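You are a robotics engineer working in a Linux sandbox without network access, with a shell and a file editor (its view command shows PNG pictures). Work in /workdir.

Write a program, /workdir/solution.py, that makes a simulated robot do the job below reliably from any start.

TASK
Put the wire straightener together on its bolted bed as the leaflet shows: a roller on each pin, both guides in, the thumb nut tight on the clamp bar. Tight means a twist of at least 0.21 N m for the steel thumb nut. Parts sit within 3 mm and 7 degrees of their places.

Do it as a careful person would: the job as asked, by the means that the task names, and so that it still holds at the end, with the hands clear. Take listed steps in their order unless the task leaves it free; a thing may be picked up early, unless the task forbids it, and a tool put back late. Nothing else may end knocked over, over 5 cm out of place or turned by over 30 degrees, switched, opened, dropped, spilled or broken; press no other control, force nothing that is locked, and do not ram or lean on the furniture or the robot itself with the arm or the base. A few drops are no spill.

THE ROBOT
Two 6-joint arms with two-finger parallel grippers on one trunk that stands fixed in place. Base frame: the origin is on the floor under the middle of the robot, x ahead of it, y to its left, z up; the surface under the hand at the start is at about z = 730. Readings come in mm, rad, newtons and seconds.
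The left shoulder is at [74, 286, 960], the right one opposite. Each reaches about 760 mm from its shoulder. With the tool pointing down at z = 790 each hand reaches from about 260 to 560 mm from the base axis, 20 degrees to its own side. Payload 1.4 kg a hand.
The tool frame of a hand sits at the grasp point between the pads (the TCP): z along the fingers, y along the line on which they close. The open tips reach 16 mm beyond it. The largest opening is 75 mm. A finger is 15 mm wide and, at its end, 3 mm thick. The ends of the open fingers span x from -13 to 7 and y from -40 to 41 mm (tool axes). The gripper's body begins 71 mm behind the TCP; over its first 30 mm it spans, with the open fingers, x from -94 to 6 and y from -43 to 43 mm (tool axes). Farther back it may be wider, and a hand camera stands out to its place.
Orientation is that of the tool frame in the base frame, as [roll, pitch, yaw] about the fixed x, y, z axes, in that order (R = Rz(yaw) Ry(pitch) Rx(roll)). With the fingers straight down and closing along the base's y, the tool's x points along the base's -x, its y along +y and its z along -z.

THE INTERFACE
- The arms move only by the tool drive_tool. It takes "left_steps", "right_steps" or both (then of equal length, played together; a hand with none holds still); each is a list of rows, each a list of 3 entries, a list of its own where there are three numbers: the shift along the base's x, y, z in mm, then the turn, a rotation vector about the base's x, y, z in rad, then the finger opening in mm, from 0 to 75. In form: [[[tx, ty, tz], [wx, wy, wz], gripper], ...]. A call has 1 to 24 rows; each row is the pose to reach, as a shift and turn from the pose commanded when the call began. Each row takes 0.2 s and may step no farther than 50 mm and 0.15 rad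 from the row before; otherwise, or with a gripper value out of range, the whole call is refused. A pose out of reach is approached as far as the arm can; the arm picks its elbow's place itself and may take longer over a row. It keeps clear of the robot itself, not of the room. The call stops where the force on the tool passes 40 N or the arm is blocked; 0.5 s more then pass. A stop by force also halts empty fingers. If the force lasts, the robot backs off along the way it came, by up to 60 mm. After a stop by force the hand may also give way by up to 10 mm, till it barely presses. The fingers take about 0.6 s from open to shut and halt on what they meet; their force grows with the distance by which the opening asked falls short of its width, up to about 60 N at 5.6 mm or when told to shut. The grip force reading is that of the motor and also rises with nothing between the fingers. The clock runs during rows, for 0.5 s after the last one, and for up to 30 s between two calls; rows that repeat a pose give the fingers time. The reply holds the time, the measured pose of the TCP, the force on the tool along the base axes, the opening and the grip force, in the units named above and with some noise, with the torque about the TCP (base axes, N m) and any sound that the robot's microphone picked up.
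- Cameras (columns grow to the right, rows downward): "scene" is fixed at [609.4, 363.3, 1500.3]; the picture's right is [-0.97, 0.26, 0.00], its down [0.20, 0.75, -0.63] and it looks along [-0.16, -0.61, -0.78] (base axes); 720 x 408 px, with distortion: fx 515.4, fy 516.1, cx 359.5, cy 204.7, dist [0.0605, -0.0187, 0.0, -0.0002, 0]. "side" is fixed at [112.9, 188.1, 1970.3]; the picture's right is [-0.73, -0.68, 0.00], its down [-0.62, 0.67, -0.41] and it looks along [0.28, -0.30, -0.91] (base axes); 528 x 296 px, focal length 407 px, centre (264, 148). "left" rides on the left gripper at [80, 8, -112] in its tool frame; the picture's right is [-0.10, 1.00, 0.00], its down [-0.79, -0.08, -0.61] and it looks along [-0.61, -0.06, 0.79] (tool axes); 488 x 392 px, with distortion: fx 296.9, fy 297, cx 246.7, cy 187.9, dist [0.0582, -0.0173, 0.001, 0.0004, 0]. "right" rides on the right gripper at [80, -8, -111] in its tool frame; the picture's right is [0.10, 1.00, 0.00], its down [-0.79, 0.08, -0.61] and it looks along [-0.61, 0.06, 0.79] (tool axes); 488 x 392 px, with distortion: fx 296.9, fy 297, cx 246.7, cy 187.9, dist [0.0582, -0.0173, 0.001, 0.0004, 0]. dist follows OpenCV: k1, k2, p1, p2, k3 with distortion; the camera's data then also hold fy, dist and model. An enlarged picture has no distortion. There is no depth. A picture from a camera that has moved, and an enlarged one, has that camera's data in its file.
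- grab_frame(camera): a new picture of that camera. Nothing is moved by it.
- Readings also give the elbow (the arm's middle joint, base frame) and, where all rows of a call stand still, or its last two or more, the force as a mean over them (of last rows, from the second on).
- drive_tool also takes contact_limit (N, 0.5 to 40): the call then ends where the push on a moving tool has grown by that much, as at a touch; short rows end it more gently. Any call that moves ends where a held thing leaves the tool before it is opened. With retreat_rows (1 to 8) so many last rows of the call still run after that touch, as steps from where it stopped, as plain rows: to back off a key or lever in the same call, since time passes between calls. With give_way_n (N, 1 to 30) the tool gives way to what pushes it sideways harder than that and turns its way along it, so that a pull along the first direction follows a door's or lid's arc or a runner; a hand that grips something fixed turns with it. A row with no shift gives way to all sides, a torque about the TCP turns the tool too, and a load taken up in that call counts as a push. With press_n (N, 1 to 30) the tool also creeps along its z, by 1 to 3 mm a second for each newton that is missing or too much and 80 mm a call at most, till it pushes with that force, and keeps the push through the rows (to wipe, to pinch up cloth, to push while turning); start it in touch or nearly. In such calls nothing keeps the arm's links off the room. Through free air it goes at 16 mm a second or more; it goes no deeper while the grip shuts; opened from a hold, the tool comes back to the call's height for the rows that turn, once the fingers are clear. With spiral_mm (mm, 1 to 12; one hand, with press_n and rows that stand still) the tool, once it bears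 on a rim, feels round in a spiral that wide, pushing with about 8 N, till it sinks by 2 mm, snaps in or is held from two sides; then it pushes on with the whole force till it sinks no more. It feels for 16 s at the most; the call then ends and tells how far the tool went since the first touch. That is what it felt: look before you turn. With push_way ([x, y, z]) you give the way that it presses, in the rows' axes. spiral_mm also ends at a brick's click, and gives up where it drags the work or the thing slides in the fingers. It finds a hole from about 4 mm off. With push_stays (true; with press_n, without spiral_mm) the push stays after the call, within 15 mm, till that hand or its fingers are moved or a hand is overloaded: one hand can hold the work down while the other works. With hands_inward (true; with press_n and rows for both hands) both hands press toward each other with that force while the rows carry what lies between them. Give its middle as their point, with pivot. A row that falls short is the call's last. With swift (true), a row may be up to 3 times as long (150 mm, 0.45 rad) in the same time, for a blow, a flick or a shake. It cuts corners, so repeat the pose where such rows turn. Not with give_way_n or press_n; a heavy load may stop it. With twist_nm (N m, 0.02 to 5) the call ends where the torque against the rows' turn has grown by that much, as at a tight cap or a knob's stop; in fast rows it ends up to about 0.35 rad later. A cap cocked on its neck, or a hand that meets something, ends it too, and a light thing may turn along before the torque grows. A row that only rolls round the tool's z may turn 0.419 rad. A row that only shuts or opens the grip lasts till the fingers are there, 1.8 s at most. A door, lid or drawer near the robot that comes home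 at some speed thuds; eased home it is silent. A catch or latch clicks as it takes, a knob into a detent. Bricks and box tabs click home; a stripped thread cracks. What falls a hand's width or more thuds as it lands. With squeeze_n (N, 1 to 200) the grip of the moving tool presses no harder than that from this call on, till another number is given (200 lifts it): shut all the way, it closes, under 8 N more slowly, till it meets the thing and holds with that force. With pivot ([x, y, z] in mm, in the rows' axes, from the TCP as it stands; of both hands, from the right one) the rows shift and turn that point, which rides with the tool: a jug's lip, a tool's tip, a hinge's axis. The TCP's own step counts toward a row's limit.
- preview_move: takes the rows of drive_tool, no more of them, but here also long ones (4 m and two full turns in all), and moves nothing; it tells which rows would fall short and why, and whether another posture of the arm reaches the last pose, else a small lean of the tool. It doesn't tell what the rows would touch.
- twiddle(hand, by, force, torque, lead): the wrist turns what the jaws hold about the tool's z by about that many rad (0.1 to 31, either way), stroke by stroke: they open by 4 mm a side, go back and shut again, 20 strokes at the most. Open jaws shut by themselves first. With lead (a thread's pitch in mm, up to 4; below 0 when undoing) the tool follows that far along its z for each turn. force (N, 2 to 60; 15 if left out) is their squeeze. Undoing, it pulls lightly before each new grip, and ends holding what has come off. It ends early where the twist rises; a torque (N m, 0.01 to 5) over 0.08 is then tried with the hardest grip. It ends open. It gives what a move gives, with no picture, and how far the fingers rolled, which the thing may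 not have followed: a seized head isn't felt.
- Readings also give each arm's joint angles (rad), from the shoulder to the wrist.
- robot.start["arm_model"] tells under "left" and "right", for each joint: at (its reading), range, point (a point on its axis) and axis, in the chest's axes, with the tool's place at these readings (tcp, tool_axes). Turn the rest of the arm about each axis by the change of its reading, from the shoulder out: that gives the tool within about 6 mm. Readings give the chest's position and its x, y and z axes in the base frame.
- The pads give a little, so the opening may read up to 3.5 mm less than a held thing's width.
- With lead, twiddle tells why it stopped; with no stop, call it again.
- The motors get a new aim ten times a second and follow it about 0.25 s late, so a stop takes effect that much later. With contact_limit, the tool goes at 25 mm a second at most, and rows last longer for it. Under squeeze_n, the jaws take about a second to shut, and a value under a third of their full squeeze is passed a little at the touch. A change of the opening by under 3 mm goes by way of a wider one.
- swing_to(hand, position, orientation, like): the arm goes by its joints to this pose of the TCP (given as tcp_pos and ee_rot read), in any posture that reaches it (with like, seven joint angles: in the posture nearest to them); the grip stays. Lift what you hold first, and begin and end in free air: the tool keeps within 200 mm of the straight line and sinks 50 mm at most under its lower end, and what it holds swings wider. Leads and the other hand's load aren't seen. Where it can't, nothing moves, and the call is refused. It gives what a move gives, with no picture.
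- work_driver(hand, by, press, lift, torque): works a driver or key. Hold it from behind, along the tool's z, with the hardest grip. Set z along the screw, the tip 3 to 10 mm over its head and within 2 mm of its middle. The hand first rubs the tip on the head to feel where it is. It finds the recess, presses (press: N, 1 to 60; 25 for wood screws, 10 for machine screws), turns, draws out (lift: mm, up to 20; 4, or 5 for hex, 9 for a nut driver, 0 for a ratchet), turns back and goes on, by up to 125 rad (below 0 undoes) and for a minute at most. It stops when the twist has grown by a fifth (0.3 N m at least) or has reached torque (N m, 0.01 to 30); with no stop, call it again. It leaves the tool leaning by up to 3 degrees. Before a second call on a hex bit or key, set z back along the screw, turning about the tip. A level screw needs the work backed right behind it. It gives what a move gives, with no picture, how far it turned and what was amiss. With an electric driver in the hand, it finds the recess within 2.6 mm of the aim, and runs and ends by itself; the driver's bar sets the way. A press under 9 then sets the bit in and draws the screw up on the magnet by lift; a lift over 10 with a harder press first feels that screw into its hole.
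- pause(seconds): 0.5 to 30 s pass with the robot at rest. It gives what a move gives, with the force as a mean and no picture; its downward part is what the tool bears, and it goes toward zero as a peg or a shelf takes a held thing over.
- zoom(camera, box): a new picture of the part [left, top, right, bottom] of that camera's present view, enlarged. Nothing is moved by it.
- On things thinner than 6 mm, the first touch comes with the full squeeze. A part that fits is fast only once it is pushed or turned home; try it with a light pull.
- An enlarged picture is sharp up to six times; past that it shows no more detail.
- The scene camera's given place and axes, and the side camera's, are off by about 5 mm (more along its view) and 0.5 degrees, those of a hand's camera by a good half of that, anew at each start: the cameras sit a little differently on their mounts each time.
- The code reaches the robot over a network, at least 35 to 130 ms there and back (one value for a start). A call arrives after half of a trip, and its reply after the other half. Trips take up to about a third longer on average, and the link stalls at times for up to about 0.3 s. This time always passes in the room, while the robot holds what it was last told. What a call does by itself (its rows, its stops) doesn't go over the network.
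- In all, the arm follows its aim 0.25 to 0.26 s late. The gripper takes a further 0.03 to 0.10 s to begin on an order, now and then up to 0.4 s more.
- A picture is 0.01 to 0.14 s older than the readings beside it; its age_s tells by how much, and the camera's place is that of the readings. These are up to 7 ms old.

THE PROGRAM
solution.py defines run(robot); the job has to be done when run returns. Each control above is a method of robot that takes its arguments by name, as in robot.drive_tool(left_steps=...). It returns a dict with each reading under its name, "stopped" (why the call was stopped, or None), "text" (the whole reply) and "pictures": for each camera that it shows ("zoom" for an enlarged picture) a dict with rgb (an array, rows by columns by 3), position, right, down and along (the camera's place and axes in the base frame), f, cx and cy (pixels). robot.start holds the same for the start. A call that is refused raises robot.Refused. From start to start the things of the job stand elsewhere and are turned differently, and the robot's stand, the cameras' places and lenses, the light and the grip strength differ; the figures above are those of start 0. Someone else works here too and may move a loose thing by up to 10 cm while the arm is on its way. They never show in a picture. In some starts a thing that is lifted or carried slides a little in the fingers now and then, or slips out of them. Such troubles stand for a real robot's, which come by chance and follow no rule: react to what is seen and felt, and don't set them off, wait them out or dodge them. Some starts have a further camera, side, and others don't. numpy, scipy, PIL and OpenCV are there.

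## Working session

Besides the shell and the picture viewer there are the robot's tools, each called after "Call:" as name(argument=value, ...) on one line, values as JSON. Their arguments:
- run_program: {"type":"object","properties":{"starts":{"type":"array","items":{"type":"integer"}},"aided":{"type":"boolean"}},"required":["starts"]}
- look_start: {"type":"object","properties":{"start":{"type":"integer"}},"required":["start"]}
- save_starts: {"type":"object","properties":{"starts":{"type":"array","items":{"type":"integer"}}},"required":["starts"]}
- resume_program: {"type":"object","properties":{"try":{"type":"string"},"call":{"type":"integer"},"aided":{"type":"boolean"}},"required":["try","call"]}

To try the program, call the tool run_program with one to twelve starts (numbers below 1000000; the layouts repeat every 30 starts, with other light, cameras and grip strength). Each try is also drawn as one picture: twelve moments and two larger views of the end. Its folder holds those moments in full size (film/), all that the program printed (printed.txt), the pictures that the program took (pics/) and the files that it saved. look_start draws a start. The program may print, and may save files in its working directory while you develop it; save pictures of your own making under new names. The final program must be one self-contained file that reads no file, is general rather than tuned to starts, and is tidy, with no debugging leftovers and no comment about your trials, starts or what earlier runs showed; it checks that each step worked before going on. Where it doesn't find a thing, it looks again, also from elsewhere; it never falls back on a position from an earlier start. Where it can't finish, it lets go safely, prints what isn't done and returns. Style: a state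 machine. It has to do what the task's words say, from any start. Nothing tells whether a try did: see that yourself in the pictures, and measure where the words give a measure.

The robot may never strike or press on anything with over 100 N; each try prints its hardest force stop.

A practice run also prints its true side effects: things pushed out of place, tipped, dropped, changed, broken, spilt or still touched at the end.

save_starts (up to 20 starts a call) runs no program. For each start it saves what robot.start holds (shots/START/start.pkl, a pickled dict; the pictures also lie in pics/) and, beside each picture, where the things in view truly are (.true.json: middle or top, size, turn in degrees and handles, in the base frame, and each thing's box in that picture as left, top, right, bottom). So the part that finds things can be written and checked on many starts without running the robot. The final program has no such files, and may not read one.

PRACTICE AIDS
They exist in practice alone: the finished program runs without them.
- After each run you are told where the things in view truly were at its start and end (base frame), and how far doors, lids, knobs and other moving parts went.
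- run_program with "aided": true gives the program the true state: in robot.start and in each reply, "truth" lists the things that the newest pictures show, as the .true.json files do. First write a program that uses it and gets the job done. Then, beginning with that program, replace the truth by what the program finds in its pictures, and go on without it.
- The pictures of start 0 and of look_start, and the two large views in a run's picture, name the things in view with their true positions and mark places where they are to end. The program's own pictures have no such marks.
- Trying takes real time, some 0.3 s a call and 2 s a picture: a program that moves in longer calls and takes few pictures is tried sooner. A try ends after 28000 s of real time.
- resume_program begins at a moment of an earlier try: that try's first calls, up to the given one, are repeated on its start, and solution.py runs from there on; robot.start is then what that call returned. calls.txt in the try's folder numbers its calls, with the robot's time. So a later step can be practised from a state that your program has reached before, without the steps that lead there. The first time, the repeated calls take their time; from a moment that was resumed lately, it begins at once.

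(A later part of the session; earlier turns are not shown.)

```bash
cd /workdir; cat src/p6*.py; cat src/debug.py
```

```text
# ---------------------------------------------------------------------------- planning

CARRY_HEIGHT = 70                       # nothing on the table or the bed stands taller
PINCH = np.array([2, 0, 10.5])          # where the pads take a thing, in the tool frame
FINGERTIP = np.array([(FINGER_FRONT, 0, 16), (-4.4, 0, 16), (-27.6, 0, -12.45)])
FINGER_SKIN = np.minimum(np.vstack([solid.skin(step) for solid, step in zip(FINGER, (5, 9, 14, 22))]),
                         (99, 99, FINGERTIP[0, 2]))
BODY_SKIN = np.vstack([solid.skin(22) for solid in HAND_BODY]
                      + [solid.skin(11) for solid in CAMERA_BODY])
PICK_ROOM, RELEASE_ROOM = 8, 6          # how much wider than a thing the fingers open round it
TILTS = np.arange(-45, 56, 5) * DEG


def hand_points(opening):
    finger = FINGER_SKIN + (0, opening / 2, 0)
    return np.vstack([finger, finger * (1, -1, 1), BODY_SKIN])


def facing(azimuth, tilt):
    """The hand with its fingers leaning by tilt toward an azimuth, closing level."""
    return about(Z, azimuth) @ about(Y, -np.asarray(tilt)) @ FLIP


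@dataclass
class Room:
    """What stands round the table."""
    near_edge: float
    right_edge: float
    base: np.ndarray

    def __post_init__(self):
        self.wall_y = self.right_edge - 8
        wall = cuboid((-900, 900), (self.wall_y - 300, self.wall_y), (-100, 900))
        self.stand = cuboid((-300, 165), (-600, 600), (0, 870)).moved(self.base)
        self.solids = [wall, self.stand]

    def on_table(self, points, rim=0):
        return (points[..., 0] > self.near_edge + rim) & (points[..., 1] > self.right_edge + rim)


def crowding(tools, opening, solids):
    """A cost for how near the hand comes to solids at each pose; infinite where it meets one."""
    points = hand_points(opening)
    margins = 0.3 + 0.045 * np.maximum(0, norm(points[:, ::2] - PINCH[::2], axis=1) - 12)
    placed = np.einsum("nij,pj->npi", tools[:, :3, :3], points) + tools[:, None, :3, 3]
    over_table = (placed[..., 2] - margins).min(1, where=points[:, 2] < -20, initial=99)
    cost = np.where((over_table < 0) | (placed[..., 2].min(1) < 0), np.inf, np.exp(-over_table / 3))
    for solid in solids:
        low, high = solid.corners.min(0) - 16, solid.corners.max(0) + 16
        if not len(tools) or (tools[:, :3, 3].min(0) - high).max() > 220 \
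                or (low - tools[:, :3, 3].max(0)).max() > 220:
            continue
        poses, close = np.nonzero(placed[..., 2] < high[2])
        near = placed[poses, close]
        inside = ((near > low) & (near < high)).all(1)
        clear = np.full(len(tools), 99.0)
        np.minimum.at(clear, poses[inside], solid.distance(near[inside]) - margins[close[inside]])
        cost += np.where(clear < 0, np.inf, 1.5 * np.exp(-np.maximum(clear, 0) / 3))
    return cost


def strain(arm, tools):
    """A cost for how awkward each pose is for an arm; infinite where it is out of reach."""
    links, span = arm.links_for(tools)
    room = np.minimum(links - JOINT_RANGES[:, 0], JOINT_RANGES[:, 1] - links).min(-1)
    tilt = np.arctan2(-tools[..., 2, 0], -tools[..., 2, 2])
    spare = LONGEST_SPAN - 3 - span
    cost = ((np.maximum(0, span - 480) / 22) ** 2 + 6 * np.exp(-np.maximum(spare, 0) / 3)
            + 2 * np.exp(-np.maximum(room, 0) / (5 * DEG)) + ((tilt - 12 * DEG) / (28 * DEG)) ** 2
            + 0.3 * links[..., 5] ** 2 + links[..., 4] ** 2)
    return np.where((spare < 0) | (room < 2.5 * DEG) | (tools[..., 2, 2] > -0.45), np.inf, cost)


def effort(arm, tools, opening, solids, lift=0):
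    """The cost of working at each pose, from which the hand has to rise by lift."""
    cost = np.maximum(strain(arm, tools), strain(arm, shift(0, 0, lift) @ tools))
    able = np.isfinite(cost)
    if able.any():
        _, first, same = np.unique(tools[able].round(3) + 0.0, axis=0, return_index=True,
                                   return_inverse=True)
        cost[able] += crowding(tools[able][first], opening, solids)[same.ravel()]
    return cost


def grips(thing, rough=False):
    """The ways to take a thing as it lies: a width, tool poses, and a cost for each pose.
    Rough ways meet a standing guide askew, which does for taking it to a better place."""
    kind, pose, corners = thing.kind, thing.pose, thing.corners
    if kind.turns == 0 and abs(pose[2, 2]) > 0.9:
        ways = [(np.arange(0, 360, 10) * DEG, 0)]
    else:
        skews = (0, -15, 15, -30, 30, 45) if rough and kind is GUIDE and upright(pose) else (0,)
        ways = [(np.arctan2(axis[1], axis[0]) + (skew + np.array([-90, 90])) * DEG, abs(skew) / 6)
                for width, axis in zip(kind.size, pose[:3, :3].T) if width < 60 and abs(axis[2]) < 0.4
                for skew in skews]
    for azimuths, cost in ways:
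        length, width, _ = np.ptp(corners @ about(Z, azimuths[0])[:3, :3], axis=0)
        offsets = [0, -8, 8, -16, 16] if length > 60 else [0, -6, 6, -12, 12] if length > 34 else [0]
        azimuth, tilt, offset = np.array(list(itertools.product(azimuths, TILTS, offsets))).T
        tools = facing(azimuth, tilt)
        ahead = about(Z, azimuth)[:, :2, 0] * offset[:, None]
        tools[:, :2, 3] = thing.at[:2] + ahead - tools[:, :2, :3] @ PINCH
        low, high = corners[:, 2].min(), corners[:, 2].max()
        bite = kind.bite if abs(pose[2, 2]) > 0.9 else (high - low) / 2 + 4
        tools[:, 2, 3] = max(high - bite, 1.5) - (tools[:, 2, :3] @ FINGERTIP.T).min(1)
        yield width, tools, cost + (offset / 10) ** 2


def equivalents(kind, pose):
    """All poses in which a thing looks and works the same as in this one."""
    turns = pose @ about(Z, np.arange(0, 360, 360 / (kind.turns or 36)) * DEG)
    return np.vstack([turns, turns @ about(X, np.pi)]) if kind in (PIN, ROLLER) else turns


@dataclass
class Plan:
    """An arm, how it holds a thing, and the pose to bring the thing to."""
    cost: float = np.inf
    arm: object = None
    width: float = 0
    grip: np.ndarray = None     # the tool's pose in the thing's frame
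    goal: np.ndarray = None
    thing: Thing = None
    seat: object = None


@dataclass
class Choice:
    """Grips of one width that an arm has on a thing: tool poses in its frame, and their costs."""
    arm: object
    width: float
    grips: np.ndarray
    costs: np.ndarray


def pick_choices(arms, thing, solids, rough=False):
    """The grips that the arms can make on a thing where it lies."""
    choices = []
    for arm, (width, tools, costs) in itertools.product(arms, list(grips(thing, rough))):
        costs = costs + effort(arm, tools, width + PICK_ROOM, solids, 18 if thing.kind is PIN else 0)
        able = np.isfinite(costs)
        if able.any():
            choices.append(Choice(arm, width, inv(thing.pose) @ tools[able], costs[able]))
    return choices


def placing_costs(choice, seat, solids):
    """The poses that a part may take in a seat, and the cost of each with each grip."""
    goals = equivalents(seat.kind, seat.at_depth(seat.depth))
    tools = (goals[:, None] @ choice.grips).reshape(-1, 4, 4)
    costs = effort(choice.arm, tools, choice.width + RELEASE_ROOM, solids, seat.depth + 4)
    return goals, choice.costs + costs.reshape(len(goals), -1)


def best_plan(choices, thing, seat, solids):
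    """The cheapest of these grips for also putting the thing in a seat."""
    best = Plan()
    for choice in choices:
        goals, costs = placing_costs(choice, seat, solids)
        goal, grip = np.unravel_index(costs.argmin(), costs.shape)
        if costs.min() < best.cost:
            best = Plan(costs.min(), choice.arm, choice.width, choice.grips[grip], goals[goal],
                        thing, seat)
    return best


def least_strain(choices, rest, poses):
    """For each pose of a part on the table, about the least cost of working on it there."""
    least = np.full(len(poses), np.inf)
    for choice in choices:
        costs = np.where((rest @ choice.grips)[:, 2, 2] < -0.45, choice.costs, np.inf)
        able = np.isfinite(costs)
        if able.any():
            costs[able] += crowding(rest @ choice.grips[able], choice.width + PICK_ROOM, [])
        for i in np.argsort(costs)[:min(10, np.isfinite(costs).sum())]:
            least = np.minimum(least, costs[i] + strain(choice.arm, poses @ choice.grips[i]))
    return least


def stopover_plan(choices, arms, thing, seat, solids, room):
    """The best way to set a part down, with one of these grips, on a free place of the table
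    from which it can go on to its seat."""
    kind = thing.kind
    spots = grid((-230, 100), (-300, 271), 30).reshape(-1, 3)
    free = np.min([solid.distance(spots + 4 * Z) for solid in solids], 0) - norm(kind.size) / 2
    able = (free > 10) & room.on_table(spots, 70)
    places = np.array([shift(spot) @ about(Z, np.arange(0, 360, 15) * DEG) for spot in spots[able]])
    alike = equivalents(kind, np.eye(4))[::1 if kind.turns else 36]
    inward = [Choice(c.arm, c.width, (alike[:, None] @ c.grips).reshape(-1, 4, 4),
                     np.tile(c.costs, len(alike))) for c in choices]
    stops = []
    for rest in kind.rests:
        onward = [Choice(arm, width, inv(rest) @ tools, costs)
                  for arm in arms for width, tools, costs in grips(Thing(kind, rest))]
        for choice in onward:
            choice.costs = placing_costs(choice, seat, solids)[1].min(0)
        poses = (places @ rest).reshape(-1, 4, 4)
        costs = least_strain(inward, rest, poses) + np.minimum(least_strain(onward, rest, poses), 40)
        costs = costs.reshape(len(places), -1) + 3 * np.exp(-free[able, None] / 20)
        stops += [(row.min(), place[row.argmin()] @ rest) for row, place in zip(costs, places)]
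    best = Plan()
    for cost, pose in sorted(stops, key=lambda stop: stop[0])[:8]:
        plan = best_plan(choices, thing, Seat(kind, pose, 0, 0), solids)
        onward = best_plan(pick_choices(arms, Thing(kind, pose), solids), thing, seat, solids)
        plan.cost += min(onward.cost, 40)
        best = min(best, plan, key=lambda plan: plan.cost)
    return best


@dataclass(eq=False)
class Seat:
    """A part's place on the bed, or a stopover on the table."""
    kind: Kind
    pose: np.ndarray
    rim: float                  # the height at which the part's underside first meets it
    depth: float                # how far the hand takes the part in before it lets go
    host: object = None         # the seat of the part that this one goes into or onto
    thing: Thing = None         # the part that sits here

    @property
    def mouth(self):
        """The middle of the rim, wherever the host truly sits."""
        mouth = np.r_[self.pose[:2, 3], self.rim]
        if self.host:
            mouth[:2] = apply(self.host.thing.pose @ inv(self.host.pose), mouth)[:2]
        return mouth

    @property
    def place(self):
        """The pose in which the part is to end."""
        return pose_of(self.pose[:3, :3], np.r_[self.mouth[:2], self.pose[2, 3]])

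    def at_depth(self, depth):
        """The pose of a part that has gone in so far."""
        half = abs(self.pose[2, :3]) @ self.kind.size / 2
        return pose_of(self.pose[:3, :3], self.mouth + (half - depth) * Z)


def leaflet_seats():
    """The places of all parts, in the leaflet's order; far ones come before near ones."""
    block = Seat(BLOCK, shift(2.85, 0, 18) @ about(Z, -90 * DEG), RAIL_TOP, 8)
    pins = [Seat(PIN, block.pose @ shift(hole, 13), RAIL_TOP, 14, block) for hole in BLOCK_HOLES]
    pins += [Seat(PIN, shift(hole, 31), RAIL_TOP, 14) for hole in RAIL_HOLES]
    return [block,
            Seat(BAR, shift(STUD, 32) @ about(Z, 90 * DEG), STUD_TOP, 24),
            Seat(NUT, shift(STUD, 45.5), STUD_TOP, 2),
            *pins,
            *[Seat(ROLLER, shift(pin.pose[:2, 3], 33), PIN_TOP, 12, pin) for pin in pins],
            *[Seat(GUIDE, shift(place, 28) @ about(Z, 90 * DEG), RAIL_TOP, 14) for place in SOCKETS]]


class Search:
    """Where to aim next at a seat's mouth, given where the tries that missed it came down."""
    OFFSETS = grid((-3.5, 3.6), (-3.5, 3.6), 0.25)[..., :2].reshape(-1, 2)

    def __init__(self, play):
        self.play = play                # how far off a part may come down and still go in
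        self.odds = (1 + (self.OFFSETS ** 2).sum(1) / 2.5) ** -3
        self.drift = np.zeros(2)        # how far from its aim the hand tends to come down
        self.misses = 0

    def chances(self, landings, blur):
        apart = norm((landings[:, None] - self.OFFSETS) / self.play, axis=-1)
        return 1 / (1 + np.exp((apart - 1) / blur))

    @property
    def aim(self):
        return self.OFFSETS[(self.chances(self.OFFSETS, 0.4) @ self.odds).argmax()] - self.drift

    def missed(self, landing):
        self.drift = self.drift + np.clip(0.5 * (landing - self.aim - self.drift), -1, 1)
        self.odds = self.odds * (1 - 0.92 * self.chances(landing[None], 0.2)[0])
        self.misses += 1


# ---- dev only
import os, pickle, time, traceback
np.set_printoptions(precision=1, suppress=True, linewidth=200)
_L = open('log.txt', 'w', buffering=1); _REC = []; _S = dict(n=0, t=0, truth=[], job=None, pic=None)
_print = print
def log(*a): _print(f"{_S['n']:4d} {_S['t']:6.1f}", *a, file=_L)
def _tw(t): return f"[{t[0]:.1f} {t[1]:.1f} {t[2]:.1f} | {t[3]/DEG:.1f} {t[4]/DEG:.1f} {t[5]/DEG:.1f}]"
def _pp(T): return f"({T[0,3]:.1f} {T[1,3]:.1f} {T[2,3]:.1f} yaw {yaw_of(T)/DEG:.0f} lean {np.arccos(min(1,abs(T[2,2])))/DEG:.1f})"
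class _Robot:
    def __init__(s, r): s._r = r; s.start = r.start; s.Refused = r.Refused
    def __getattr__(s, name):
        def call(**k):
            r = getattr(s._r, name)(**k); _S['n'] += 1; _S['t'] = r.get('time_s', _S['t'])
            if r.get('truth'): _S['truth'] = r['truth']
            if r.get('pictures'): _S['pic'] = _S['n'] + 1
            if r.get('stopped'): log('  STOPPED', r['stopped'])
            for l in r['text'].split('\n'):
                if any(w in l.lower() for w in ('reach', 'would meet', 'sound', 'heard', 'thud', 'click', 'crack', 'felt', 'fell')): log('  TEXT', l[:300])
            _S['text'] = r['text']
            return r
        return call
def _slim(v):
    v = copy.copy(v); v.soft = None; v.rgb = None; return v.__dict__ | dict(screens=[(s.corners, s.planes) for s in v.screens])
def _name(shape): return next((k for k, v in globals().items() if getattr(v, 'shape', None) is shape), 'BED' if shape is BED else 'other')
_depth = [0]
def _wrapfit():
    global fit, locate, find_camera
    f0, l0, c0 = fit, locate, find_camera
    def fit(view, shape, guess, doubt, *a, **k):
        r = f0(view, shape, guess, doubt, *a, **k)
        if not _depth[0] and _S['job'] and _S['state'] != 'survey':
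            log('  fit', _name(shape), f'pic {_S["pic"]} sup {r.support:.2f} shown {r.shown:.2f}', _tw(between(guess, r.pose)), 'sd', _tw(np.minimum(r.doubt, 99)))
            _REC.append(dict(pic=_S['pic'], view=_slim(view), shape=_name(shape), guess=guess, pose=r.pose, doubt=doubt, args=(a, k), support=r.support))
        return r
    def locate(view, kind, poses, *a, **k):
        _depth[0] += 1; r = l0(view, kind, poses, *a, **k); _depth[0] -= 1
        if _S['state'] != 'survey':
            log('  locate', kind.name, f'pic {_S["pic"]} score {r.score:.2f}', _tw(between(poses[len(poses) // 2], r.pose)), _pp(r.pose))
            _REC.append(dict(pic=_S['pic'], view=_slim(view), shape=_name(kind.shape), guess=poses[len(poses) // 2], pose=r.pose, support=r.score))
        return r
    def find_camera(view, doubt, wide=False):
        before = view.pose; _depth[0] += 1; r = c0(view, doubt, wide); _depth[0] -= 1
        log('  camera', f'pic {_S["pic"]} wide {wide} sup {r.support:.2f} shown {r.shown:.2f}', _tw(twist_of(inv(r.pose), apply(before, (0, 0, 135)))), 'sd', _tw(np.minimum(r.doubt, 99)))
        _REC.append(dict(pic=_S['pic'], view=_slim(view), shape='BED', guess=np.eye(4), pose=np.eye(4), before=before, support=r.support))
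        return r
_wrapfit()
def _wrapmove(name):
    f0 = getattr(Arm, name)
    def f(self, goal, *a, **k):
        r = f0(self, goal, *a, **k)
        if name == 'travel': goal = self.clear(goal, *a, **k)
        log('  ' + name, self.side[0], _pp(goal), 'miss', _tw(twist_of(self.tool @ inv(goal), apply(goal, PINCH))), 'F', np.array(self.reply[self.side + '_wrist_force']), 'gap', self.gap)
        return r
    setattr(Arm, name, f)
for _n in ('travel', 'glide'): _wrapmove(_n)
def _wrapfingers():
    f0 = Arm.set_fingers
    def f(self, opening, **k):
        t = self.tool; r = f0(self, opening, **k)
        log('  fingers', opening, '->', self.gap, self.reply[self.side + '_grasp_force'], 'N, hand moved', _tw(between(t, self.tool))); return r
    Arm.set_fingers = f
_wrapfingers()
def _true(job, kinds=None):
    out = []
    for t in _S['truth']:
        if kinds is None or kinds.split()[-1] in t['name']:
            out.append(f"{t['name'].split()[-1]} {apply(job.room.base, t['centre'])} yaw {t['yaw'] + yaw_of(job.room.base) / DEG:.0f} tilt {t['tilt']}")
    return out
def _truth(job, name, at=None):
    near = [t for t in _S['truth'] if name.split()[-1] in t['name']]
    near = sorted(near, key=lambda t: norm(apply(job.room.base, t['centre'])[:2] - (job.plan.arm.tool[:2, 3] if at is None else at)))[:1]
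    return [f"truth {apply(job.room.base, t['centre'])} yaw {t['yaw'] + yaw_of(job.room.base) / DEG:.0f} tilt {t['tilt']}" for t in near]
def _wrapjob():
    d0, s0, w0, h0 = Job.sight_depth, Job.sight_seat, Job.swing, Job.sight_hold
    def sight_depth(self, arm):
        r = d0(self, arm); k = self.plan.seat.kind; P = arm.tool @ self.hold
        log('  DEPTH', k.name.split()[-1], f'try {self.probe.misses} aim', self.probe.aim, f'seen {r[0]:.1f}', r[1], f'kin {self.plan.seat.rim + k.size[2] / 2 - P[2, 3]:.1f}', *_truth(self, k.name)); return r
    def sight_seat(self, view, seat):
        _depth[0] += 1; r = s0(self, view, seat); _depth[0] -= 1
        log('  SEAT', seat.kind.name.split()[-1], f'pic {_S["pic"]} sup {r.support:.2f} shown {r.shown:.2f}', _tw(between(seat.place, r.pose)), f'ev {r.evidence:.0f}', seated(seat, r), *_truth(self, seat.kind.name, seat.place[:2, 3]))
        _REC.append(dict(pic=_S['pic'], view=_slim(view.behind(BED.solids + self.solids(seat.thing))), shape=_name(seat.kind.shape), guess=seat.place, pose=r.pose, support=r.support)); return r
    def swing(self, arm, pose, grip, a, b, shut):
        r = w0(self, arm, pose, grip, a, b, shut)
        if shut: log('  NUT', f'{a / DEG:.0f}..{b / DEG:.0f} z {pose[2, 3]:.1f} Mz {r:.2f}', _tw(twist_of(arm.tool @ inv(pose @ about(Z, b) @ grip), pose[:3, 3])), 'gap', arm.gap, *_truth(self, 'nut'))
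        return r
    def sight_hold(self, arm):
        global fit
        f1, got, before = fit, [], self.hold
        def fit(view, *a, **k): r = f1(view, *a, **k); got.append((r, view)); return r
        _depth[0] += 1
        try: h0(self, arm)
        finally: fit = f1; _depth[0] -= 1
        log('  HOLD', self.plan.thing.kind.name.split()[-1], f'pic {_S["pic"]} sups', ' '.join(f'{r.support:.2f}/{r.evidence:.0f}' for r, _ in got), 'change', _tw(between(before, self.hold)), 'now', _pp(arm.tool @ self.hold), *_truth(self, self.plan.thing.kind.name))
        _REC.append(dict(pic=_S['pic'], view=_slim(got[0][1]), shape=_name(self.plan.thing.kind.shape), guess=before, pose=self.hold, support=got[0][0].support, hold=True))
    Job.sight_depth, Job.sight_seat, Job.swing, Job.sight_hold = sight_depth, sight_seat, swing, sight_hold
_wrapjob()
def run(robot):
    robot = _Robot(robot); _S['state'] = 'survey'; t0 = time.process_time()
    job = _S['job'] = Job(robot)
    if 'prepare' in globals(): prepare(job)
    state = State.LOCATE
    try:
        while state is not State.DONE:
            _S['state'] = 'survey' if state in (State.LOCATE, State.SEARCH) else state.name.lower(); log(state.name, f'cpu {time.process_time() - t0:.0f}')
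            plan = job.plan; new = job.step(state)
            if new is State.RECOVER: log('  SETBACK', _S.get('said'), *(_truth(job, plan.thing.kind.name) if plan.thing else []))
            if state in (State.SURVEY, State.SEARCH): log('  loose', *[f'{t.kind.name.split()[-1][:3]}{"" if t.pose[2, 2] > .99 else "~"} {t.at[0]:.0f},{t.at[1]:.0f} {t.score:.2f};' for t in job.loose])
            if job.plan is not plan and job.plan.grip is not None:
                p = job.plan; log('  PLAN', p.thing.kind.name, p.arm.side, f'cost {p.cost:.1f} width {p.width:.0f} pick', _pp(p.thing.pose @ p.grip), 'place', _pp(p.goal @ p.grip), 'seat' if p.seat in job.seats else 'STOPOVER')
            if state in (State.APPROACH,) and _S['truth']: log('  ', *_truth(job, job.plan.thing.kind.name))
            if state is State.CALIBRATE: [log('  ERRORS', a.side, a.errors[:6] / DEG, a.errors[6:9]) for a in job.arms]
            if state is State.INSPECT: pickle.dump([(s.kind.name, s.place, s.thing and s.thing.pose) for s in job.seats], open('seats.pkl', 'wb'))
            state = new
    except Exception:
        log(traceback.format_exc()); print(traceback.format_exc()[-600:])
    pickle.dump(_REC, open('rec.pkl', 'wb')); log('END', f'cpu {time.process_time() - t0:.0f}')
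def print(*a): _S['said'] = ' '.join(map(str, a)); _print(*a)
```

```bash
cd /workdir; sed -n 1,360p src/p7*.py
```

```text
# ---------------------------------------------------------------------------- the job

CALIBRATION_VIEWS = [(0, 30, 0, 200), (35, 25, 0, 150), (-35, 25, 0, 150), (0, 12, 18, 130),
                     (0, 48, -15, 150)]     # azimuth, tilt, side tilt (degrees) and distance
SEARCH_SPOTS = [(x, y, 0) for x in (-190, 30) for y in (-320, -110, 90, 280)]
MOST_SETBACKS = 8                           # for one part
MOST_MISSES = 12                            # of a seat's mouth, with one grip
THREAD_PITCH, NUT_OPENING = 1.25, 41
NUT_TWIST = 0.45                            # N m beyond the twist of the running nut


class State(enum.Enum):
    LOCATE = enum.auto()
    CALIBRATE = enum.auto()
    SURVEY = enum.auto()
    SEARCH = enum.auto()
    CHOOSE = enum.auto()
    APPROACH = enum.auto()
    GRASP = enum.auto()
    CARRY = enum.auto()
    SET_DOWN = enum.auto()
    INSERT = enum.auto()
    LOWER = enum.auto()
    LOWER_BLOCK = enum.auto()
    LOWER_BAR = enum.auto()
    THREAD = enum.auto()
    RELEASE = enum.auto()
    CHECK = enum.auto()
    SHOVE = enum.auto()
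    TIGHTEN = enum.auto()
    INSPECT = enum.auto()
    RECOVER = enum.auto()
    FINISH = enum.auto()
    DONE = enum.auto()


class Job:
    """The state machine. Each state is a method of the same name that gives the next state, or
    raises a Setback, which leads to RECOVER."""

    def __init__(self, robot):
        self.robot = robot
        self.arms = [Arm(robot, side) for side in SHOULDERS]
        self.room = None
        self.scene = None
        self.seats = leaflet_seats()
        self.loose = []                 # the things that stand on the table or in the rack
        self.fallen = set()             # the kinds of which one may have fallen over
        self.plan = Plan()
        self.hold = np.eye(4)           # the held thing's pose in the tool frame
        self.probe = None
        self.tight = False
        self.setbacks = collections.Counter()

    def work(self):
        state = State.LOCATE
        while state is not State.DONE:
            state = self.step(state)

    def step(self, state):
        try:
            return getattr(self, state.name.lower())()
        except (Setback, self.robot.Refused) as setback:
            print(f"Setback in {state.name}: {setback}")
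            self.setbacks[self.next_seat] += 1
            return State.DONE if state is State.FINISH else State.RECOVER

    # ---- what is where

    @property
    def next_seat(self):
        return next((seat for seat in self.seats
                     if not seat.thing or seat.kind is NUT and not self.tight), None)

    @property
    def things(self):
        return self.loose + [seat.thing for seat in self.seats if seat.thing]

    def solids(self, without=None):
        return [solid for thing in self.things if thing is not without for solid in thing.solids()]

    def obstacles(self, without=None):
        return BED.solids + self.room.solids + self.solids(without)

    def scene_view(self, box=None):
        if box is None:
            view = View(self.robot.grab_frame(camera="scene")["pictures"]["scene"])
        else:
            view = View(self.robot.zoom(camera="scene", box=box)["pictures"]["zoom"])
        view.pose = self.scene.pose @ inv(self.scene.read_pose) @ view.read_pose
        view.table = table_colour(view, self.things)
        return view

    def hand_view(self, arm, points=None):
        view = arm.picture(points)
        view.screens = [solid.moved(arm.tool) for solid in hand_solids(arm.gap)[:-2]]
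        view.table = table_colour(view, self.things)
        return view

    def hand_by_bed(self, arm, wide=False):
        """Looks at the bed. Gives the view from where the hand truly is, and the bed's fit."""
        view = self.hand_view(arm)
        held = self.plan.thing.kind.shape.placed(arm.tool @ self.hold) if len(arm.load) else []
        view.screens += held
        screened, believed = view.behind(self.solids()), view.pose
        found = Fit(np.eye(4)) if wide else find_camera(screened, spread(3, 3, 1, 1))
        if found.support < 0.55:
            screened.pose = believed
            found = find_camera(screened, spread(15, 15, 4, 4), wide=True)
        view.pose = screened.pose
        view.screens = [solid.moved(view.pose @ inv(believed)) for solid in view.screens]
        return view, found

    def sight_bed(self, arm, wide=False):
        """Corrects the arm's place by the bed, if that shows. Gives the view."""
        view, found = self.hand_by_bed(arm, wide)
        if found.support > 0.5:
            arm.learn_place(view.pose @ inv(arm.mount), min(1, 0.5 / found.doubt[:3].max()))
        return view

    def sight_thing(self, arm, thing, radius):
        """Finds a thing near its known place with the hand's camera, and corrects that."""
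        kind, first = thing.kind, radius > 6
        points = np.vstack([thing.corners + way * (radius + 6) for way in (X, -X, Y, -Y)])
        view = self.hand_view(arm, points).behind(BED.solids + self.solids(thing))
        level, lying = abs(thing.pose[2, :3]).max() > 0.999, abs(thing.pose[2, 2]) < 0.9
        turns = np.arange(0, 360, 6) if kind is GUIDE or lying else np.arange(-8, 9, 4)
        turns = turns if first and (kind.turns or lying) else [0]
        poses = [motion(np.r_[0, 0, 0, Z * turn * DEG], thing.at) @ thing.pose for turn in turns]
        seen = locate(view, kind, poses, radius, spread(4, 2, 0.1 if level else 3, 8), 6)
        if seen.score < 0.35:
            raise Setback(f"the {kind.name} is not where it was")
        thing.pose = min(equivalents(kind, seen.pose), key=lambda pose: norm(between(thing.pose, pose)[3:]))

    def sight_hold(self, arm):
        """Measures how the held thing sits in the fingers, in which it may have slid."""
        kind, centre = self.plan.thing.kind, self.hold[:3, 3]
        if not self.holding(arm):
            raise Setback(f"the {kind.name} slipped out")
        points = apply(arm.tool @ self.hold, kind.corners * 1.15 + 3 * np.sign(kind.corners))
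        view = self.hand_view(arm, points).seen_from(arm.tool)
        coarse = view.excerpt(centre, norm(kind.size) / 2 + 12, 1.6)
        poses = [motion(np.r_[0, 0, 0, Y * turn * DEG], PINCH) @ self.hold for turn in range(-35, 36, 5)]
        if kind is GUIDE:
            poses += list(self.hold @ about(Z, np.arange(-45, 46, 6) * DEG))
        guesses = [shift(view.pose[:3, :2] @ slide / coarse.scale(centre) * (1, 0, 1)) @ pose
                   for _, pose, slide in best_slides(coarse, coarse.edge_maps(1.2), kind.shape, poses, 16, 3)]
        widths = (*np.geomspace(max(2, view.scale(centre) * 1.4), 1.4, 4), 1, 0.7)
        doubt = np.r_[2, 0.5, 2, np.array([1, 1 if kind is PIN else 4, 3]) * DEG]
        found = likeliest([fit(view, kind.shape, guess, doubt, widths, pivot=PINCH)
                           for guess in (self.hold, *guesses)])
        if found.support > 0.42:
            self.hold = found.pose
            arm.load = apply(self.hold, kind.corners)

    def sight_host(self, view, seat):
        """Measures where the part truly sits that another is to go into or onto."""
        host = seat.host.thing
        doubt = spread(0.3, 0.1, 0.2, 1) if host.kind is PIN else spread(0.7, 0.2, 0.2, 1)
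        found = fit(view.behind(BED.solids + self.solids(host)), host.kind.shape, seat.host.place, doubt)
        if found.support > 0.5 and found.shown > 0.3:
            host.pose = found.pose

    def sight_depth(self, arm):
        """How deep the held part truly is in its seat, and how far its lower end is off the middle.
        The readings can't tell, as the hand bends under load."""
        seat = self.plan.seat
        view, found = self.hand_by_bed(arm)
        pose = view.pose @ inv(arm.mount) @ self.hold
        end = apply(pose, (0, 0, -seat.kind.size[2] / 2 * np.sign(pose[2, 2])))
        return seat.rim - end[2] if found.support > 0.5 else 0, (end - seat.mouth)[:2]

    def sight_seat(self, view, seat):
        """The fit of a part in its seat, or else somewhere above it."""
        place, kind = seat.place, seat.kind
        view = view.behind(BED.solids + self.solids(seat.thing))
        guesses = [shift(0, 0, up) @ place for up in np.arange(0, seat.at_depth(-2)[2, 3] - place[2, 3], 4)]
        if kind is BLOCK:
            guesses += [shift(0, 2 * side, 4) @ place @ about(Y, 5 * DEG * side) for side in (-1, 1)]
        widths = (*np.geomspace(max(2, view.scale(place[:3, 3])), 1.4, 3), 1, 0.7)
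        doubt = spread(1.2, 1.5, 2, 2) if kind is BLOCK else spread(0.7, 1.5, 0.1, 2)
        return likeliest([fit(view, kind.shape, guess, doubt, widths) for guess in guesses])

    def overlook(self, arm, point, azimuth, tilt=25, side=0, distance=75):
        """Takes the open hand to where its camera has a clear view of a point."""
        toward = np.arctan2(*(point - arm.shoulder[:3, 3])[1::-1])
        turn = about(Z, toward) @ about(X, side * DEG) @ facing(azimuth * DEG, tilt * DEG)
        arm.opening = 75.0
        arm.travel(shift(point) @ turn @ shift(30, 0, -distance), self.room, 30)

    def examine(self, arm, seat):
        """Looks whether a part is in its seat, from other sides too if it does not seem so."""
        corners, fits = apply(seat.place, seat.kind.corners), []
        for azimuth in (None, -30, 30):
            if azimuth is not None:
                self.overlook(arm, seat.mouth, azimuth)
            self.sight_bed(arm)
            view = self.hand_view(arm, np.vstack([corners, corners + 20 * Z]))
            sight = view.eye - seat.mouth
            if norm(sight[:2]) > 0.35 * sight[2]:
                fits.append(self.sight_seat(view, seat))
                if seated(seat, fits[-1]):
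                    return fits[-1]
        return max(fits, key=lambda found: found.support, default=Fit(seat.place))

    # ---- the arms

    def park(self, arm):
        """Takes an arm to where it is out of the other's way and hides the least of the table."""
        def shade(tool):
            joints = [frame[:3, 3] for frame in joint_frames(arm.links_for(tool)[0])]
            points = apply(arm.shoulder, np.linspace(joints[:-1], joints[1:], 6).reshape(-1, 3))
            points = np.vstack([points, apply(tool, BODY_SKIN[::8])])
            eye = self.scene.eye
            shadow = eye + (points - eye) * eye[2] / (eye[2] - points[:, 2:])
            beyond = (abs(shadow[:, :2] - (-50, -75)) - (250, 350)).max(1)
            return ramp(beyond, 90, -30).sum()

        outward = 1 if arm.side == "left" else -1
        places = [arm.shoulder @ about(Z, outward * azimuth * DEG) @ REST for azimuth in range(-10, 51, 10)]
        places = [tool for i, tool in enumerate(places) if i == 0 or tool[1, 3] > self.room.wall_y + 120]
        if not arm.parked:
            arm.opening = 75.0
            arm.travel(min(places[len(places) > 1:], key=shade), self.room)
            arm.parked = True

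    def take_turn(self, arm):
        """Clears the other arm away, so that this one can work."""
        for other in self.arms:
            if other is not arm:
                self.park(other)

    def holding(self, arm):
        return arm.opening == 0 and min(self.plan.thing.kind.size) - 4 < arm.gap < self.plan.width + 2.5

    def let_go(self, arm, opening, rise):
        """Opens the fingers and takes them straight up, clear of everything."""
        arm.load = np.empty((0, 3))
        arm.set_fingers(opening)
        start = arm.tool
        arm.glide(shift(0, 0, rise) @ start, 8, 0)
        arm.glide(arm.clear(shift(0, 0, rise) @ start, self.room), 20)

    def goal_tool(self, depth, aside=(0, 0)):
        """The tool's pose that has the held part so deep in its seat."""
        position = self.plan.seat.at_depth(depth)[:3, 3] + np.r_[aside, 0]
        return pose_of(self.plan.goal[:3, :3], position) @ inv(self.hold)

    def eased_aside(self, arm):
        """How far off the seat's middle the hand has to stay so as not to bear on its sides."""
        mouth = self.plan.seat.mouth
        return np.clip(twist_of(arm.tool @ inv(self.goal_tool(4)), mouth)[:2], -2, 2)

    def replan(self, seat):
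        """Plans anew for the part in the hand: to a seat if that can be done, else to the table."""
        arm, thing, solids = self.plan.arm, self.plan.thing, self.obstacles()
        choices = [Choice(arm, arm.gap + 1, inv(self.hold)[None], np.zeros(1))]
        plan = best_plan(choices, thing, seat, solids) if seat else Plan()
        if not plan.arm:
            plan = stopover_plan(choices, self.arms, thing, self.next_seat, solids, self.room)
        if not plan.arm:
            back = Seat(thing.kind, thing.pose, thing.corners[:, 2].min(), 0)
            plan = Plan(0, arm, arm.gap + 1, inv(self.hold), thing.pose, thing, back)
        self.plan = plan
        return State.CARRY

    def hold_changed(self):
        change = between(self.hold, inv(self.plan.grip))
        return norm(change[:3]) > 5 or norm(change[3:]) > 5 * DEG

    # ---- the states: finding and choosing

    def locate(self):
        """Finds the bed with the scene camera, and with it the frame that all places are kept in."""
        if self.setbacks:
            for arm in self.arms:
                arm.send([REST] * 3)
        scene = View(self.robot.grab_frame(camera="scene")["pictures"]["scene"])
        bed = find_bed(scene).pose
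        box = scene.box_round(apply(bed, BED.solids[0].corners * 1.2))
        found = fit(View(self.robot.zoom(camera="scene", box=box)["pictures"]["zoom"]),
                    BED, bed, spread(10, 8, 0.5, 3))
        if found.support < 0.42:
            raise Setback("the bed is not in sight")
        scene.pose = inv(found.pose) @ scene.read_pose
        scene.table = table_colour(scene)
        base = inv(shift(found.pose[:2, 3], TABLE_HEIGHT) @ about(Z, yaw_of(found.pose)))
        self.scene, self.room = scene, Room(*table_edges(scene), base)
        for arm in self.arms:
            arm.find_fingers(arm.lens)
            arm.shoulder = base @ arm.shoulder
        return State.CALIBRATE

    def calibrate(self):
        """Shows each hand the bed from several sides, to learn the errors of its arm."""
        for arm in self.arms:
            self.plan = Plan(arm=arm)
            self.take_turn(arm)
            for view in CALIBRATION_VIEWS:
                self.overlook(arm, np.zeros(3), *view)
                self.sight_bed(arm, wide=True)
            if len(arm.sightings) < 3:
                raise Setback(f"the {arm.side} hand does not see the bed")
        return State.SURVEY

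    def survey(self):
        """Finds all loose things with the scene camera."""
        for arm in self.arms:
            self.park(arm)
        self.loose = []
        self.scene = self.scene_view()
        for kind in (RACK, BLOCK, REEL):
            self.note_finds([self.scene], [kind])
        for rack in [thing for thing in self.loose if thing.kind is RACK]:
            corners = apply(rack.pose, RACK.shape.solids[0].corners * (1.5, 1.2, 1))
            view = self.scene_view(self.scene.box_round(np.vstack([corners, corners + 50 * Z])))
            rack.pose = fit(view, RACK.shape, rack.pose, spread(3, 0.7, 0.2, 3)).pose
            fits = [fit(view.behind(rack.solids()), PIN.shape, rack.pose @ shift(hole, 20),
                        spread(1.5, 0.7, 0.5, 1)) for hole in RACK_HOLES]
            self.loose += [Thing(PIN, found.pose, found.support) for found in fits if found.support > 0.45]
        boxes = tile_boxes(self.scene, grid((-310, 230), (-450, 330), 20).reshape(-1, 3))
        tiles = [self.scene_view(box) for box in boxes]
        self.note_finds(tiles, [BLOCK, BAR, NUT, ROLLER, GUIDE])
        self.note_finds(tiles, self.fallen & {PIN})
        return State.CHOOSE

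    def note_finds(self, views, kinds):
        """Adds what these views show of the kinds that are not all accounted for."""
        known = self.things
        missing = [kind for kind in kinds if sum(thing.kind is kind for thing in known) < kind.count]
        self.loose += sift([thing for view, kind in itertools.product(views, missing)
                            for thing in detect(view, kind, known, self.room, kind in self.fallen)], known)

    def search(self):
        """Looks over the table with the hands' cameras for a part that the scene camera misses."""
        kind = self.next_seat.kind
        last = self.plan.thing.at * (1, 1, 0) if self.plan.thing else np.zeros(3)
        for spot in sorted([last, *SEARCH_SPOTS], key=lambda spot: norm(spot - last)):
            arm = min(self.arms, key=lambda arm: norm(arm.shoulder[:3, 3] - spot))
            self.take_turn(arm)
            self.overlook(arm, spot, 0, 5, distance=130)
            self.note_finds([self.hand_view(arm)], [kind])
            if any(thing.kind is kind for thing in self.loose):
                return State.CHOOSE
        raise Setback(f"no {kind.name} is to be seen")

    def choose(self):
        """Picks a part for the next seat, an arm and a grip; or a stopover on the table."""
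        seat = self.next_seat
        if seat is None or seat.thing:
            return State.TIGHTEN if seat else State.INSPECT
        things = [thing for thing in self.loose if thing.kind is seat.kind]
        if not things:
            if seat.kind in self.fallen:
                return State.SEARCH
            self.fallen.add(seat.kind)
            return State.SURVEY
        plans = [best_plan(pick_choices([arm], thing, self.obstacles(thing)), thing, seat, self.obstacles(thing))
```

```bash
cd /workdir; sed -n 361,700p src/p7*.py
```

```text
                 for thing in things for arm in self.arms]
        if not any(plan.arm for plan in plans):
            self.setbacks[seat] += 1
            plans = [stopover_plan(pick_choices(self.arms, thing, self.obstacles(thing), rough=True),
                                   self.arms, thing, seat, self.obstacles(thing), self.room)
                     for thing in things]
        if not any(plan.arm for plan in plans) or self.setbacks[seat] > MOST_SETBACKS:
            raise Setback(f"no {seat.kind.name} can be brought to its place")
        self.plan = min(plans, key=lambda plan: plan.cost + 0.7 * (plan.arm is not self.plan.arm))
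        return State.APPROACH

    # ---- the states: taking a part

    def approach(self):
        """Brings the hand over the part and finds the part with the hand's camera."""
        arm, thing = self.plan.arm, self.plan.thing
        self.take_turn(arm)
        arm.opening = self.plan.width + PICK_ROOM
        tool = thing.pose @ self.plan.grip
        back = (CARRY_HEIGHT - apply(tool, FINGERTIP)[:, 2].min()) / -tool[2, 2]
        arm.travel(tool @ shift(0, 0, -back), self.room)
        before = thing.pose
        self.sight_thing(arm, thing, 14)
        change = between(before, thing.pose)
        if norm(change[:2]) > 8 or norm(change[3:]) > 12 * DEG:
            self.setbacks[self.next_seat] += 0.3
            thing.pose = shift(0, 0, -change[2]) @ thing.pose
            return State.CHOOSE
        return State.GRASP

    def grasp(self):
        """Looks again from just above the part, takes it and lifts it."""
        arm, thing, grip = self.plan.arm, self.plan.thing, self.plan.grip
        bite = thing.corners[:, 2].max() - apply(thing.pose @ grip, FINGERTIP)[:, 2].min()
        arm.glide(shift(0, 0, bite + 6) @ thing.pose @ grip, 20)
        self.sight_thing(arm, thing, 5)
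        tool = thing.pose @ grip
        arm.settle(shift(0, 0, bite + 2) @ tool, apply(tool, PINCH), 1.8)
        arm.settle(tool, apply(tool, PINCH), 1.3, 8, 2)
        self.hold = inv(arm.tool) @ thing.pose
        self.hold = shift(0, -self.hold[1, 3], 0) @ self.hold
        arm.set_fingers(0, squeeze_n=60)
        if not self.holding(arm):
            raise Setback(f"the fingers missed the {thing.kind.name}")
        self.loose.remove(thing)
        arm.load = apply(self.hold, thing.kind.corners)
        if thing.kind is PIN:
            arm.glide(shift(0, 0, 18) @ tool, 5, 0, False)
        arm.glide(arm.clear(tool, self.room), 20, 0)
        return State.CARRY

    def carry(self):
        """Takes the part over its seat or its stopover."""
        arm, seat = self.plan.arm, self.plan.seat
        if not self.holding(arm):
            raise Setback(f"the {seat.kind.name} slipped out")
        if seat.kind is NUT and seat in self.seats:
            self.plan.goal = self.plan.goal @ about(Z, self.sweep(arm, self.plan.goal, self.plan.grip)[1])
        arm.travel(self.goal_tool(0), self.room)
        if seat not in self.seats:
            return State.SET_DOWN
        self.sight_bed(arm)
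        self.probe = Search((0.7, 6) if seat.kind is BLOCK else (1.2, 1.2))
        return State.INSERT

    def set_down(self):
        """Sets the part down on the table, to take it again with another grip."""
        arm, thing = self.plan.arm, self.plan.thing
        self.sight_hold(arm)
        if self.hold_changed():
            return self.replan(self.next_seat)
        arm.glide(self.goal_tool(-8), 20)
        arm.trace([self.goal_tool(-8), self.goal_tool(3)])
        thing.pose = self.plan.seat.pose
        self.loose.append(thing)
        self.let_go(arm, self.plan.width + RELEASE_ROOM, thing.kind.bite + 6)
        return State.CHOOSE if self.setbacks[self.next_seat] <= MOST_SETBACKS else State.FINISH

    # ---- the states: fitting a part

    def insert(self):
        """Lines the part up above its seat and tries whether it goes in."""
        arm, seat = self.plan.arm, self.plan.seat
        self.sight_hold(arm)
        if self.hold_changed():
            arm.glide(arm.clear(arm.tool, self.room), 20)
            return self.replan(seat)
        arm.glide(self.goal_tool(-13), 12)
        view = self.sight_bed(arm)
        if seat.host:
            self.sight_host(view, seat)
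        if arm.links_for(self.goal_tool(0))[1] > LONGEST_SPAN:
            raise Setback(f"the {seat.kind.name}'s place is out of this hand's reach")
        aim = self.probe.aim
        arm.glide(self.goal_tool(-8, aim), 4)
        arm.glide(self.goal_tool(-3, aim), 4)
        arm.trace([self.goal_tool(-3, aim), self.goal_tool(7.5, aim)])
        depth, landing = self.sight_depth(arm)
        if depth > 2.5:
            return {BLOCK: State.LOWER_BLOCK, BAR: State.LOWER_BAR, NUT: State.THREAD}.get(seat.kind, State.LOWER)
        self.probe.missed(landing)
        arm.glide(self.goal_tool(-14, aim), 8)
        if self.probe.misses >= MOST_MISSES:
            raise Setback(f"the {seat.kind.name} does not go in")
        return State.INSERT

    def lower(self):
        """Takes a pin, a roller or a guide on down."""
        arm = self.plan.arm
        aside = self.eased_aside(arm)
        arm.trace([self.goal_tool(7, aside), self.goal_tool(self.plan.seat.depth + 2.5, aside)], 3)
        return State.RELEASE

    def lower_block(self):
        """Dips one end of the block between the end guides and draws it against its guide, so that
        the other end clears the other guide when the fingers open."""
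        arm, mouth = self.plan.arm, self.plan.seat.mouth
        level = self.goal_tool(0, (self.eased_aside(arm)[0], 0))
        ways = np.array([[motion(np.r_[end * out - Z * depth, np.cross(Z, end) * dip * DEG],
                                 mouth + end * BLOCK.size[0] / 2) @ level
                          for out, depth, dip in ((0, 7, 0), (-3.5, 8, 3), (-3.5, 15, 7), (10, 15, 7))]
                         for end in (Y, -Y)])
        costs = effort(arm, shift(0, 0, 5) @ ways[:, -2], arm.gap, self.obstacles())
        arm.trace(ways[costs.argmin()])
        return State.RELEASE

    def lower_bar(self):
        """Takes the bar down the stud, and turns it a little where it comes to rest on a lug."""
        arm = self.plan.arm
        aside, stud = self.eased_aside(arm), self.plan.seat.mouth

        def turned(angle, depth):
            return motion(np.r_[0, 0, 0, Z * angle * DEG], stud) @ self.goal_tool(depth, aside)

        last = turned(0, 7)
        for angle in (0, 2.5, -2.5, 5, -5):
            arm.trace([last, turned(angle, 17), turned(angle, 26.5)], 3)
            last = turned(angle, 26.5)
            if self.sight_depth(arm)[0] > 21.3:
                arm.trace([last, turned(0, 27.5)])
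                return State.RELEASE
        raise Setback("the clamp bar does not go between the lugs")

    def thread(self):
        """Starts the nut on the stud's thread."""
        arm = self.plan.arm
        grip = inv(self.hold)
        pose = self.goal_tool(8.5, self.eased_aside(arm)) @ self.hold
        arm.trace([arm.tool, pose @ grip])
        self.swing(arm, pose, grip, 0, self.sweep(arm, pose, grip)[0], shut=True)
        return State.RELEASE

    def release(self):
        """Lets go of the part in its seat and draws the hand back."""
        seat, thing = self.plan.seat, self.plan.thing
        if not self.holding(self.plan.arm):
            raise Setback(f"the {seat.kind.name} slipped out")
        seat.thing, thing.pose = thing, seat.place
        self.let_go(self.plan.arm, self.plan.width + RELEASE_ROOM, seat.kind.bite + 4)
        return State.CHECK

    def check(self):
        """Looks whether the part sits in its place."""
        arm, seat, thing = self.plan.arm, self.plan.seat, self.plan.seat.thing
        found = self.examine(arm, seat)
        off = between(seat.place, found.pose)
        if seated(seat, found):
            if seat.kind is NUT:
                thing.pose = shift(STUD, found.pose[2, 3])
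            return State.CHOOSE
        if found.support > 0.4 and seat.kind is BLOCK and abs(off[0]) < 1.5 and off[2] < 6 \
                and self.setbacks[seat] < MOST_SETBACKS:
            self.setbacks[seat] += 0.5
            thing.pose = found.pose
            return State.SHOVE
        seat.thing = None
        self.fallen.add(seat.kind)
        if found.support < 0.5:
            raise Setback(f"the {seat.kind.name} is not in its place")
        self.setbacks[seat] += 1
        thing.pose = found.pose
        self.loose.append(thing)
        return State.CHOOSE

    def shove(self):
        """Slides the block off the end guide on which one of its ends has come to rest."""
        arm, seat, thing = self.plan.arm, self.plan.seat, self.plan.seat.thing
        downhill = Y * np.sign(thing.pose[1, 2])
        level = Thing(BLOCK, seat.at_depth(seat.depth))
        choices = pick_choices([arm], level, self.obstacles(thing))
        for choice in choices:
            choice.costs += (level.pose @ choice.grips)[:, :3, 3] @ downhill / 8
        plan = best_plan(choices, thing, seat, self.obstacles(thing))
        if not plan.arm:
            raise Setback("the slide block rests on an end guide")
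        tool = shift(0, 0, -3) @ level.pose @ plan.grip
        arm.opening = plan.width + RELEASE_ROOM
        arm.travel(tool, self.room)
        arm.glide(shift(0, 0, 13) @ tool)
        self.sight_bed(arm)
        arm.glide(shift(0, 0, 7) @ tool, 4)
        arm.trace([shift(0, 0, 7) @ tool, tool])
        arm.set_fingers(0, squeeze_n=20)
        arm.trace([tool, shift(downhill * (abs(thing.at[1]) + 12)) @ tool])
        thing.pose = seat.place
        self.let_go(arm, plan.width + RELEASE_ROOM, 10)
        return State.CHECK

    # ---- the states: the thumb nut

    def sweep(self, arm, pose, grip):
        """The least and the most that the nut can be turned from a pose with one grip on it."""
        turns = np.arange(-140, 141, 5) * DEG
        solids = self.obstacles(next(seat.thing for seat in self.seats if seat.kind is NUT))
        cost = effort(arm, pose @ about(Z, turns) @ grip, NUT_OPENING + 3, solids, 8)
        blocked, best = np.r_[-1, np.flatnonzero(cost > 7), len(turns)], cost.argmin()
        if cost[best] > 7:
            return 0.0, 0.0
        return turns[blocked[blocked < best].max() + 1], turns[blocked[blocked > best].min() - 1]

    def swing(self, arm, pose, grip, start, end, shut):
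        """Takes the hand round the stud from one turn to another; if shut, down the thread too.
        Gives the twist with which the nut bears against that."""
        turns = start + (end - start) * eased(rows_needed(np.r_[0, 0, 0, 0, 0, end - start], 1, 0.14))
        arm.follow([shift(0, 0, shut * THREAD_PITCH * (turn - start) / (2 * np.pi))
                    @ pose @ about(Z, turn) @ grip for turn in turns], 2 if shut else 1, not shut)
        force = self.room.base[:3, :3] @ arm.reply[arm.side + "_wrist_force"]
        return arm.reply[arm.side + "_moment"][2] + np.cross(arm.tool[:3, 3] - pose[:3, 3], force)[2] / 1000

    def widest_sweep(self, seat):
        """The arm and the grip that turn the nut the farthest in a stroke, and that stroke."""
        found = []
        tools = next(grips(Thing(NUT, seat.pose)))[1][:len(TILTS)]
        for arm, tool, tilt in ((arm, *pair) for arm in self.arms for pair in zip(tools, TILTS)):
            grip = about(Z, np.arctan2(*(seat.mouth - arm.shoulder[:3, 3])[1::-1])) @ inv(seat.pose) @ tool
            low, high = self.sweep(arm, seat.pose, grip)
            found.append((high - low - 2 * abs(tilt) + 30 * DEG * (arm is self.plan.arm), arm, grip, low, high))
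        return max(found, key=lambda sweep: sweep[0] if sweep[4] > sweep[3] else -np.inf)[1:]

    def tighten(self):
        """Runs the nut down stroke by stroke, and at the end by short steps until it is tight."""
        seat = self.next_seat
        nut = seat.thing
        arm, grip, low, high = self.widest_sweep(seat)
        self.plan = Plan(0, arm, NUT.size[0], grip, seat.pose, nut, seat)
        self.take_turn(arm)
        arm.opening = NUT_OPENING
        arm.travel(nut.pose @ about(Z, high) @ grip, self.room)
        arm.glide(shift(0, 0, 16) @ nut.pose @ about(Z, high) @ grip)
        self.sight_bed(arm)
        arm.glide(nut.pose @ about(Z, high) @ grip)
        drop, twists = THREAD_PITCH * (high - low) / (2 * np.pi), [0.08]
        for stroke in range(int(14 / max(drop, 0.1))):
            if stroke % 3 == 0 or nut.at[2] < seat.pose[2, 3] + 1.5:
                self.sight_nut(arm, nut)
            left = nut.at[2] - seat.pose[2, 3]
            arm.set_fingers(0, squeeze_n=50)
            if not self.holding(arm):
                raise Setback("the fingers missed the thumb nut")
            turns = np.linspace(high, low, 2 + int((high - low) / (28 * DEG)) * (left < drop + 0.7))
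            for start, end in zip(turns, turns[1:]):
                twists.append(self.swing(arm, nut.pose, grip, start, end, shut=True))
                nut.pose = shift(0, 0, THREAD_PITCH * (end - start) / (2 * np.pi)) @ nut.pose
                if twists[-1] - np.median(twists) > NUT_TWIST and left < drop + 1:
                    self.tight = True
                    self.let_go(arm, NUT_OPENING, NUT.bite + 4)
                    return State.CHOOSE
            arm.set_fingers(NUT_OPENING)
            self.swing(arm, nut.pose, grip, low, high, shut=False)
        raise Setback("the thumb nut does not get tight")

    def sight_nut(self, arm, nut):
        """Measures how far down the stud the nut is."""
        self.sight_bed(arm)
        view = self.hand_view(arm, nut.corners + 3 * Z).behind(self.solids(nut))
        found = fit(view, NUT.shape, nut.pose, spread(1.5, 2, 1, 1), (8, 5, 3, 2, 1.4, 1))
        if found.support > 0.5:
            nut.pose = shift(STUD, found.pose[2, 3])

    # ---- the states: ending

    def inspect(self):
        """Looks over the finished straightener; its topmost parts vouch for those beneath."""
        arm = self.plan.arm
        self.overlook(arm, RAIL_TOP * Z, 0)
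        for seat in self.seats:
            if seat.kind in (ROLLER, GUIDE) and not seated(seat, self.examine(arm, seat)):
                self.plan = Plan(arm=arm, thing=seat.thing, seat=seat)
                return State.CHECK
        return State.FINISH

    def recover(self):
        """Gets the hand clear after a setback: with its part to a stopover, or else empty."""
        arm, setbacks = self.plan.arm, self.setbacks[self.next_seat]
        if setbacks > MOST_SETBACKS + 4 or setbacks > MOST_SETBACKS and not (arm and len(arm.load)):
            return State.FINISH
        if self.room is None:
            return State.LOCATE
        if min(len(each.sightings) for each in self.arms) < 3:
            return State.CALIBRATE
        if arm and len(arm.load) and self.holding(arm):
            arm.glide(arm.clear(arm.tool, self.room), 12)
            return self.replan(None)
        if arm and not arm.parked:
            if len(arm.load):
                self.fallen.add(self.plan.thing.kind)
                self.plan.thing.pose = arm.tool @ self.hold
            self.let_go(arm, arm.opening or arm.gap + RELEASE_ROOM, 10)
        return State.SURVEY

    def finish(self):
        """Tells what is not done, and takes the hands clear."""
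        for seat in self.seats:
            if not seat.thing:
                print(f"Not done: a {seat.kind.name} is not in its place.")
        if not self.tight:
            print("Not done: the thumb nut is not tight.")
        for arm in self.arms if self.room else ():
            if not arm.parked:
                self.let_go(arm, arm.opening or arm.gap + RELEASE_ROOM, 10)
                self.park(arm)
        return State.DONE


def seated(seat, found):
    """Whether a fit has a part in its seat. The nut may still be up on its thread."""
    off = between(seat.place, found.pose)
    height = 9.5 if seat.kind is NUT else 2.6
    return (found.support > 0.42 and found.shown > 0.3 and norm(off[:2]) < 2.8
            and -2.8 < off[2] < height and norm(off[3:5]) < 2.5 * DEG)


def run(robot):
    Job(robot).work()
```

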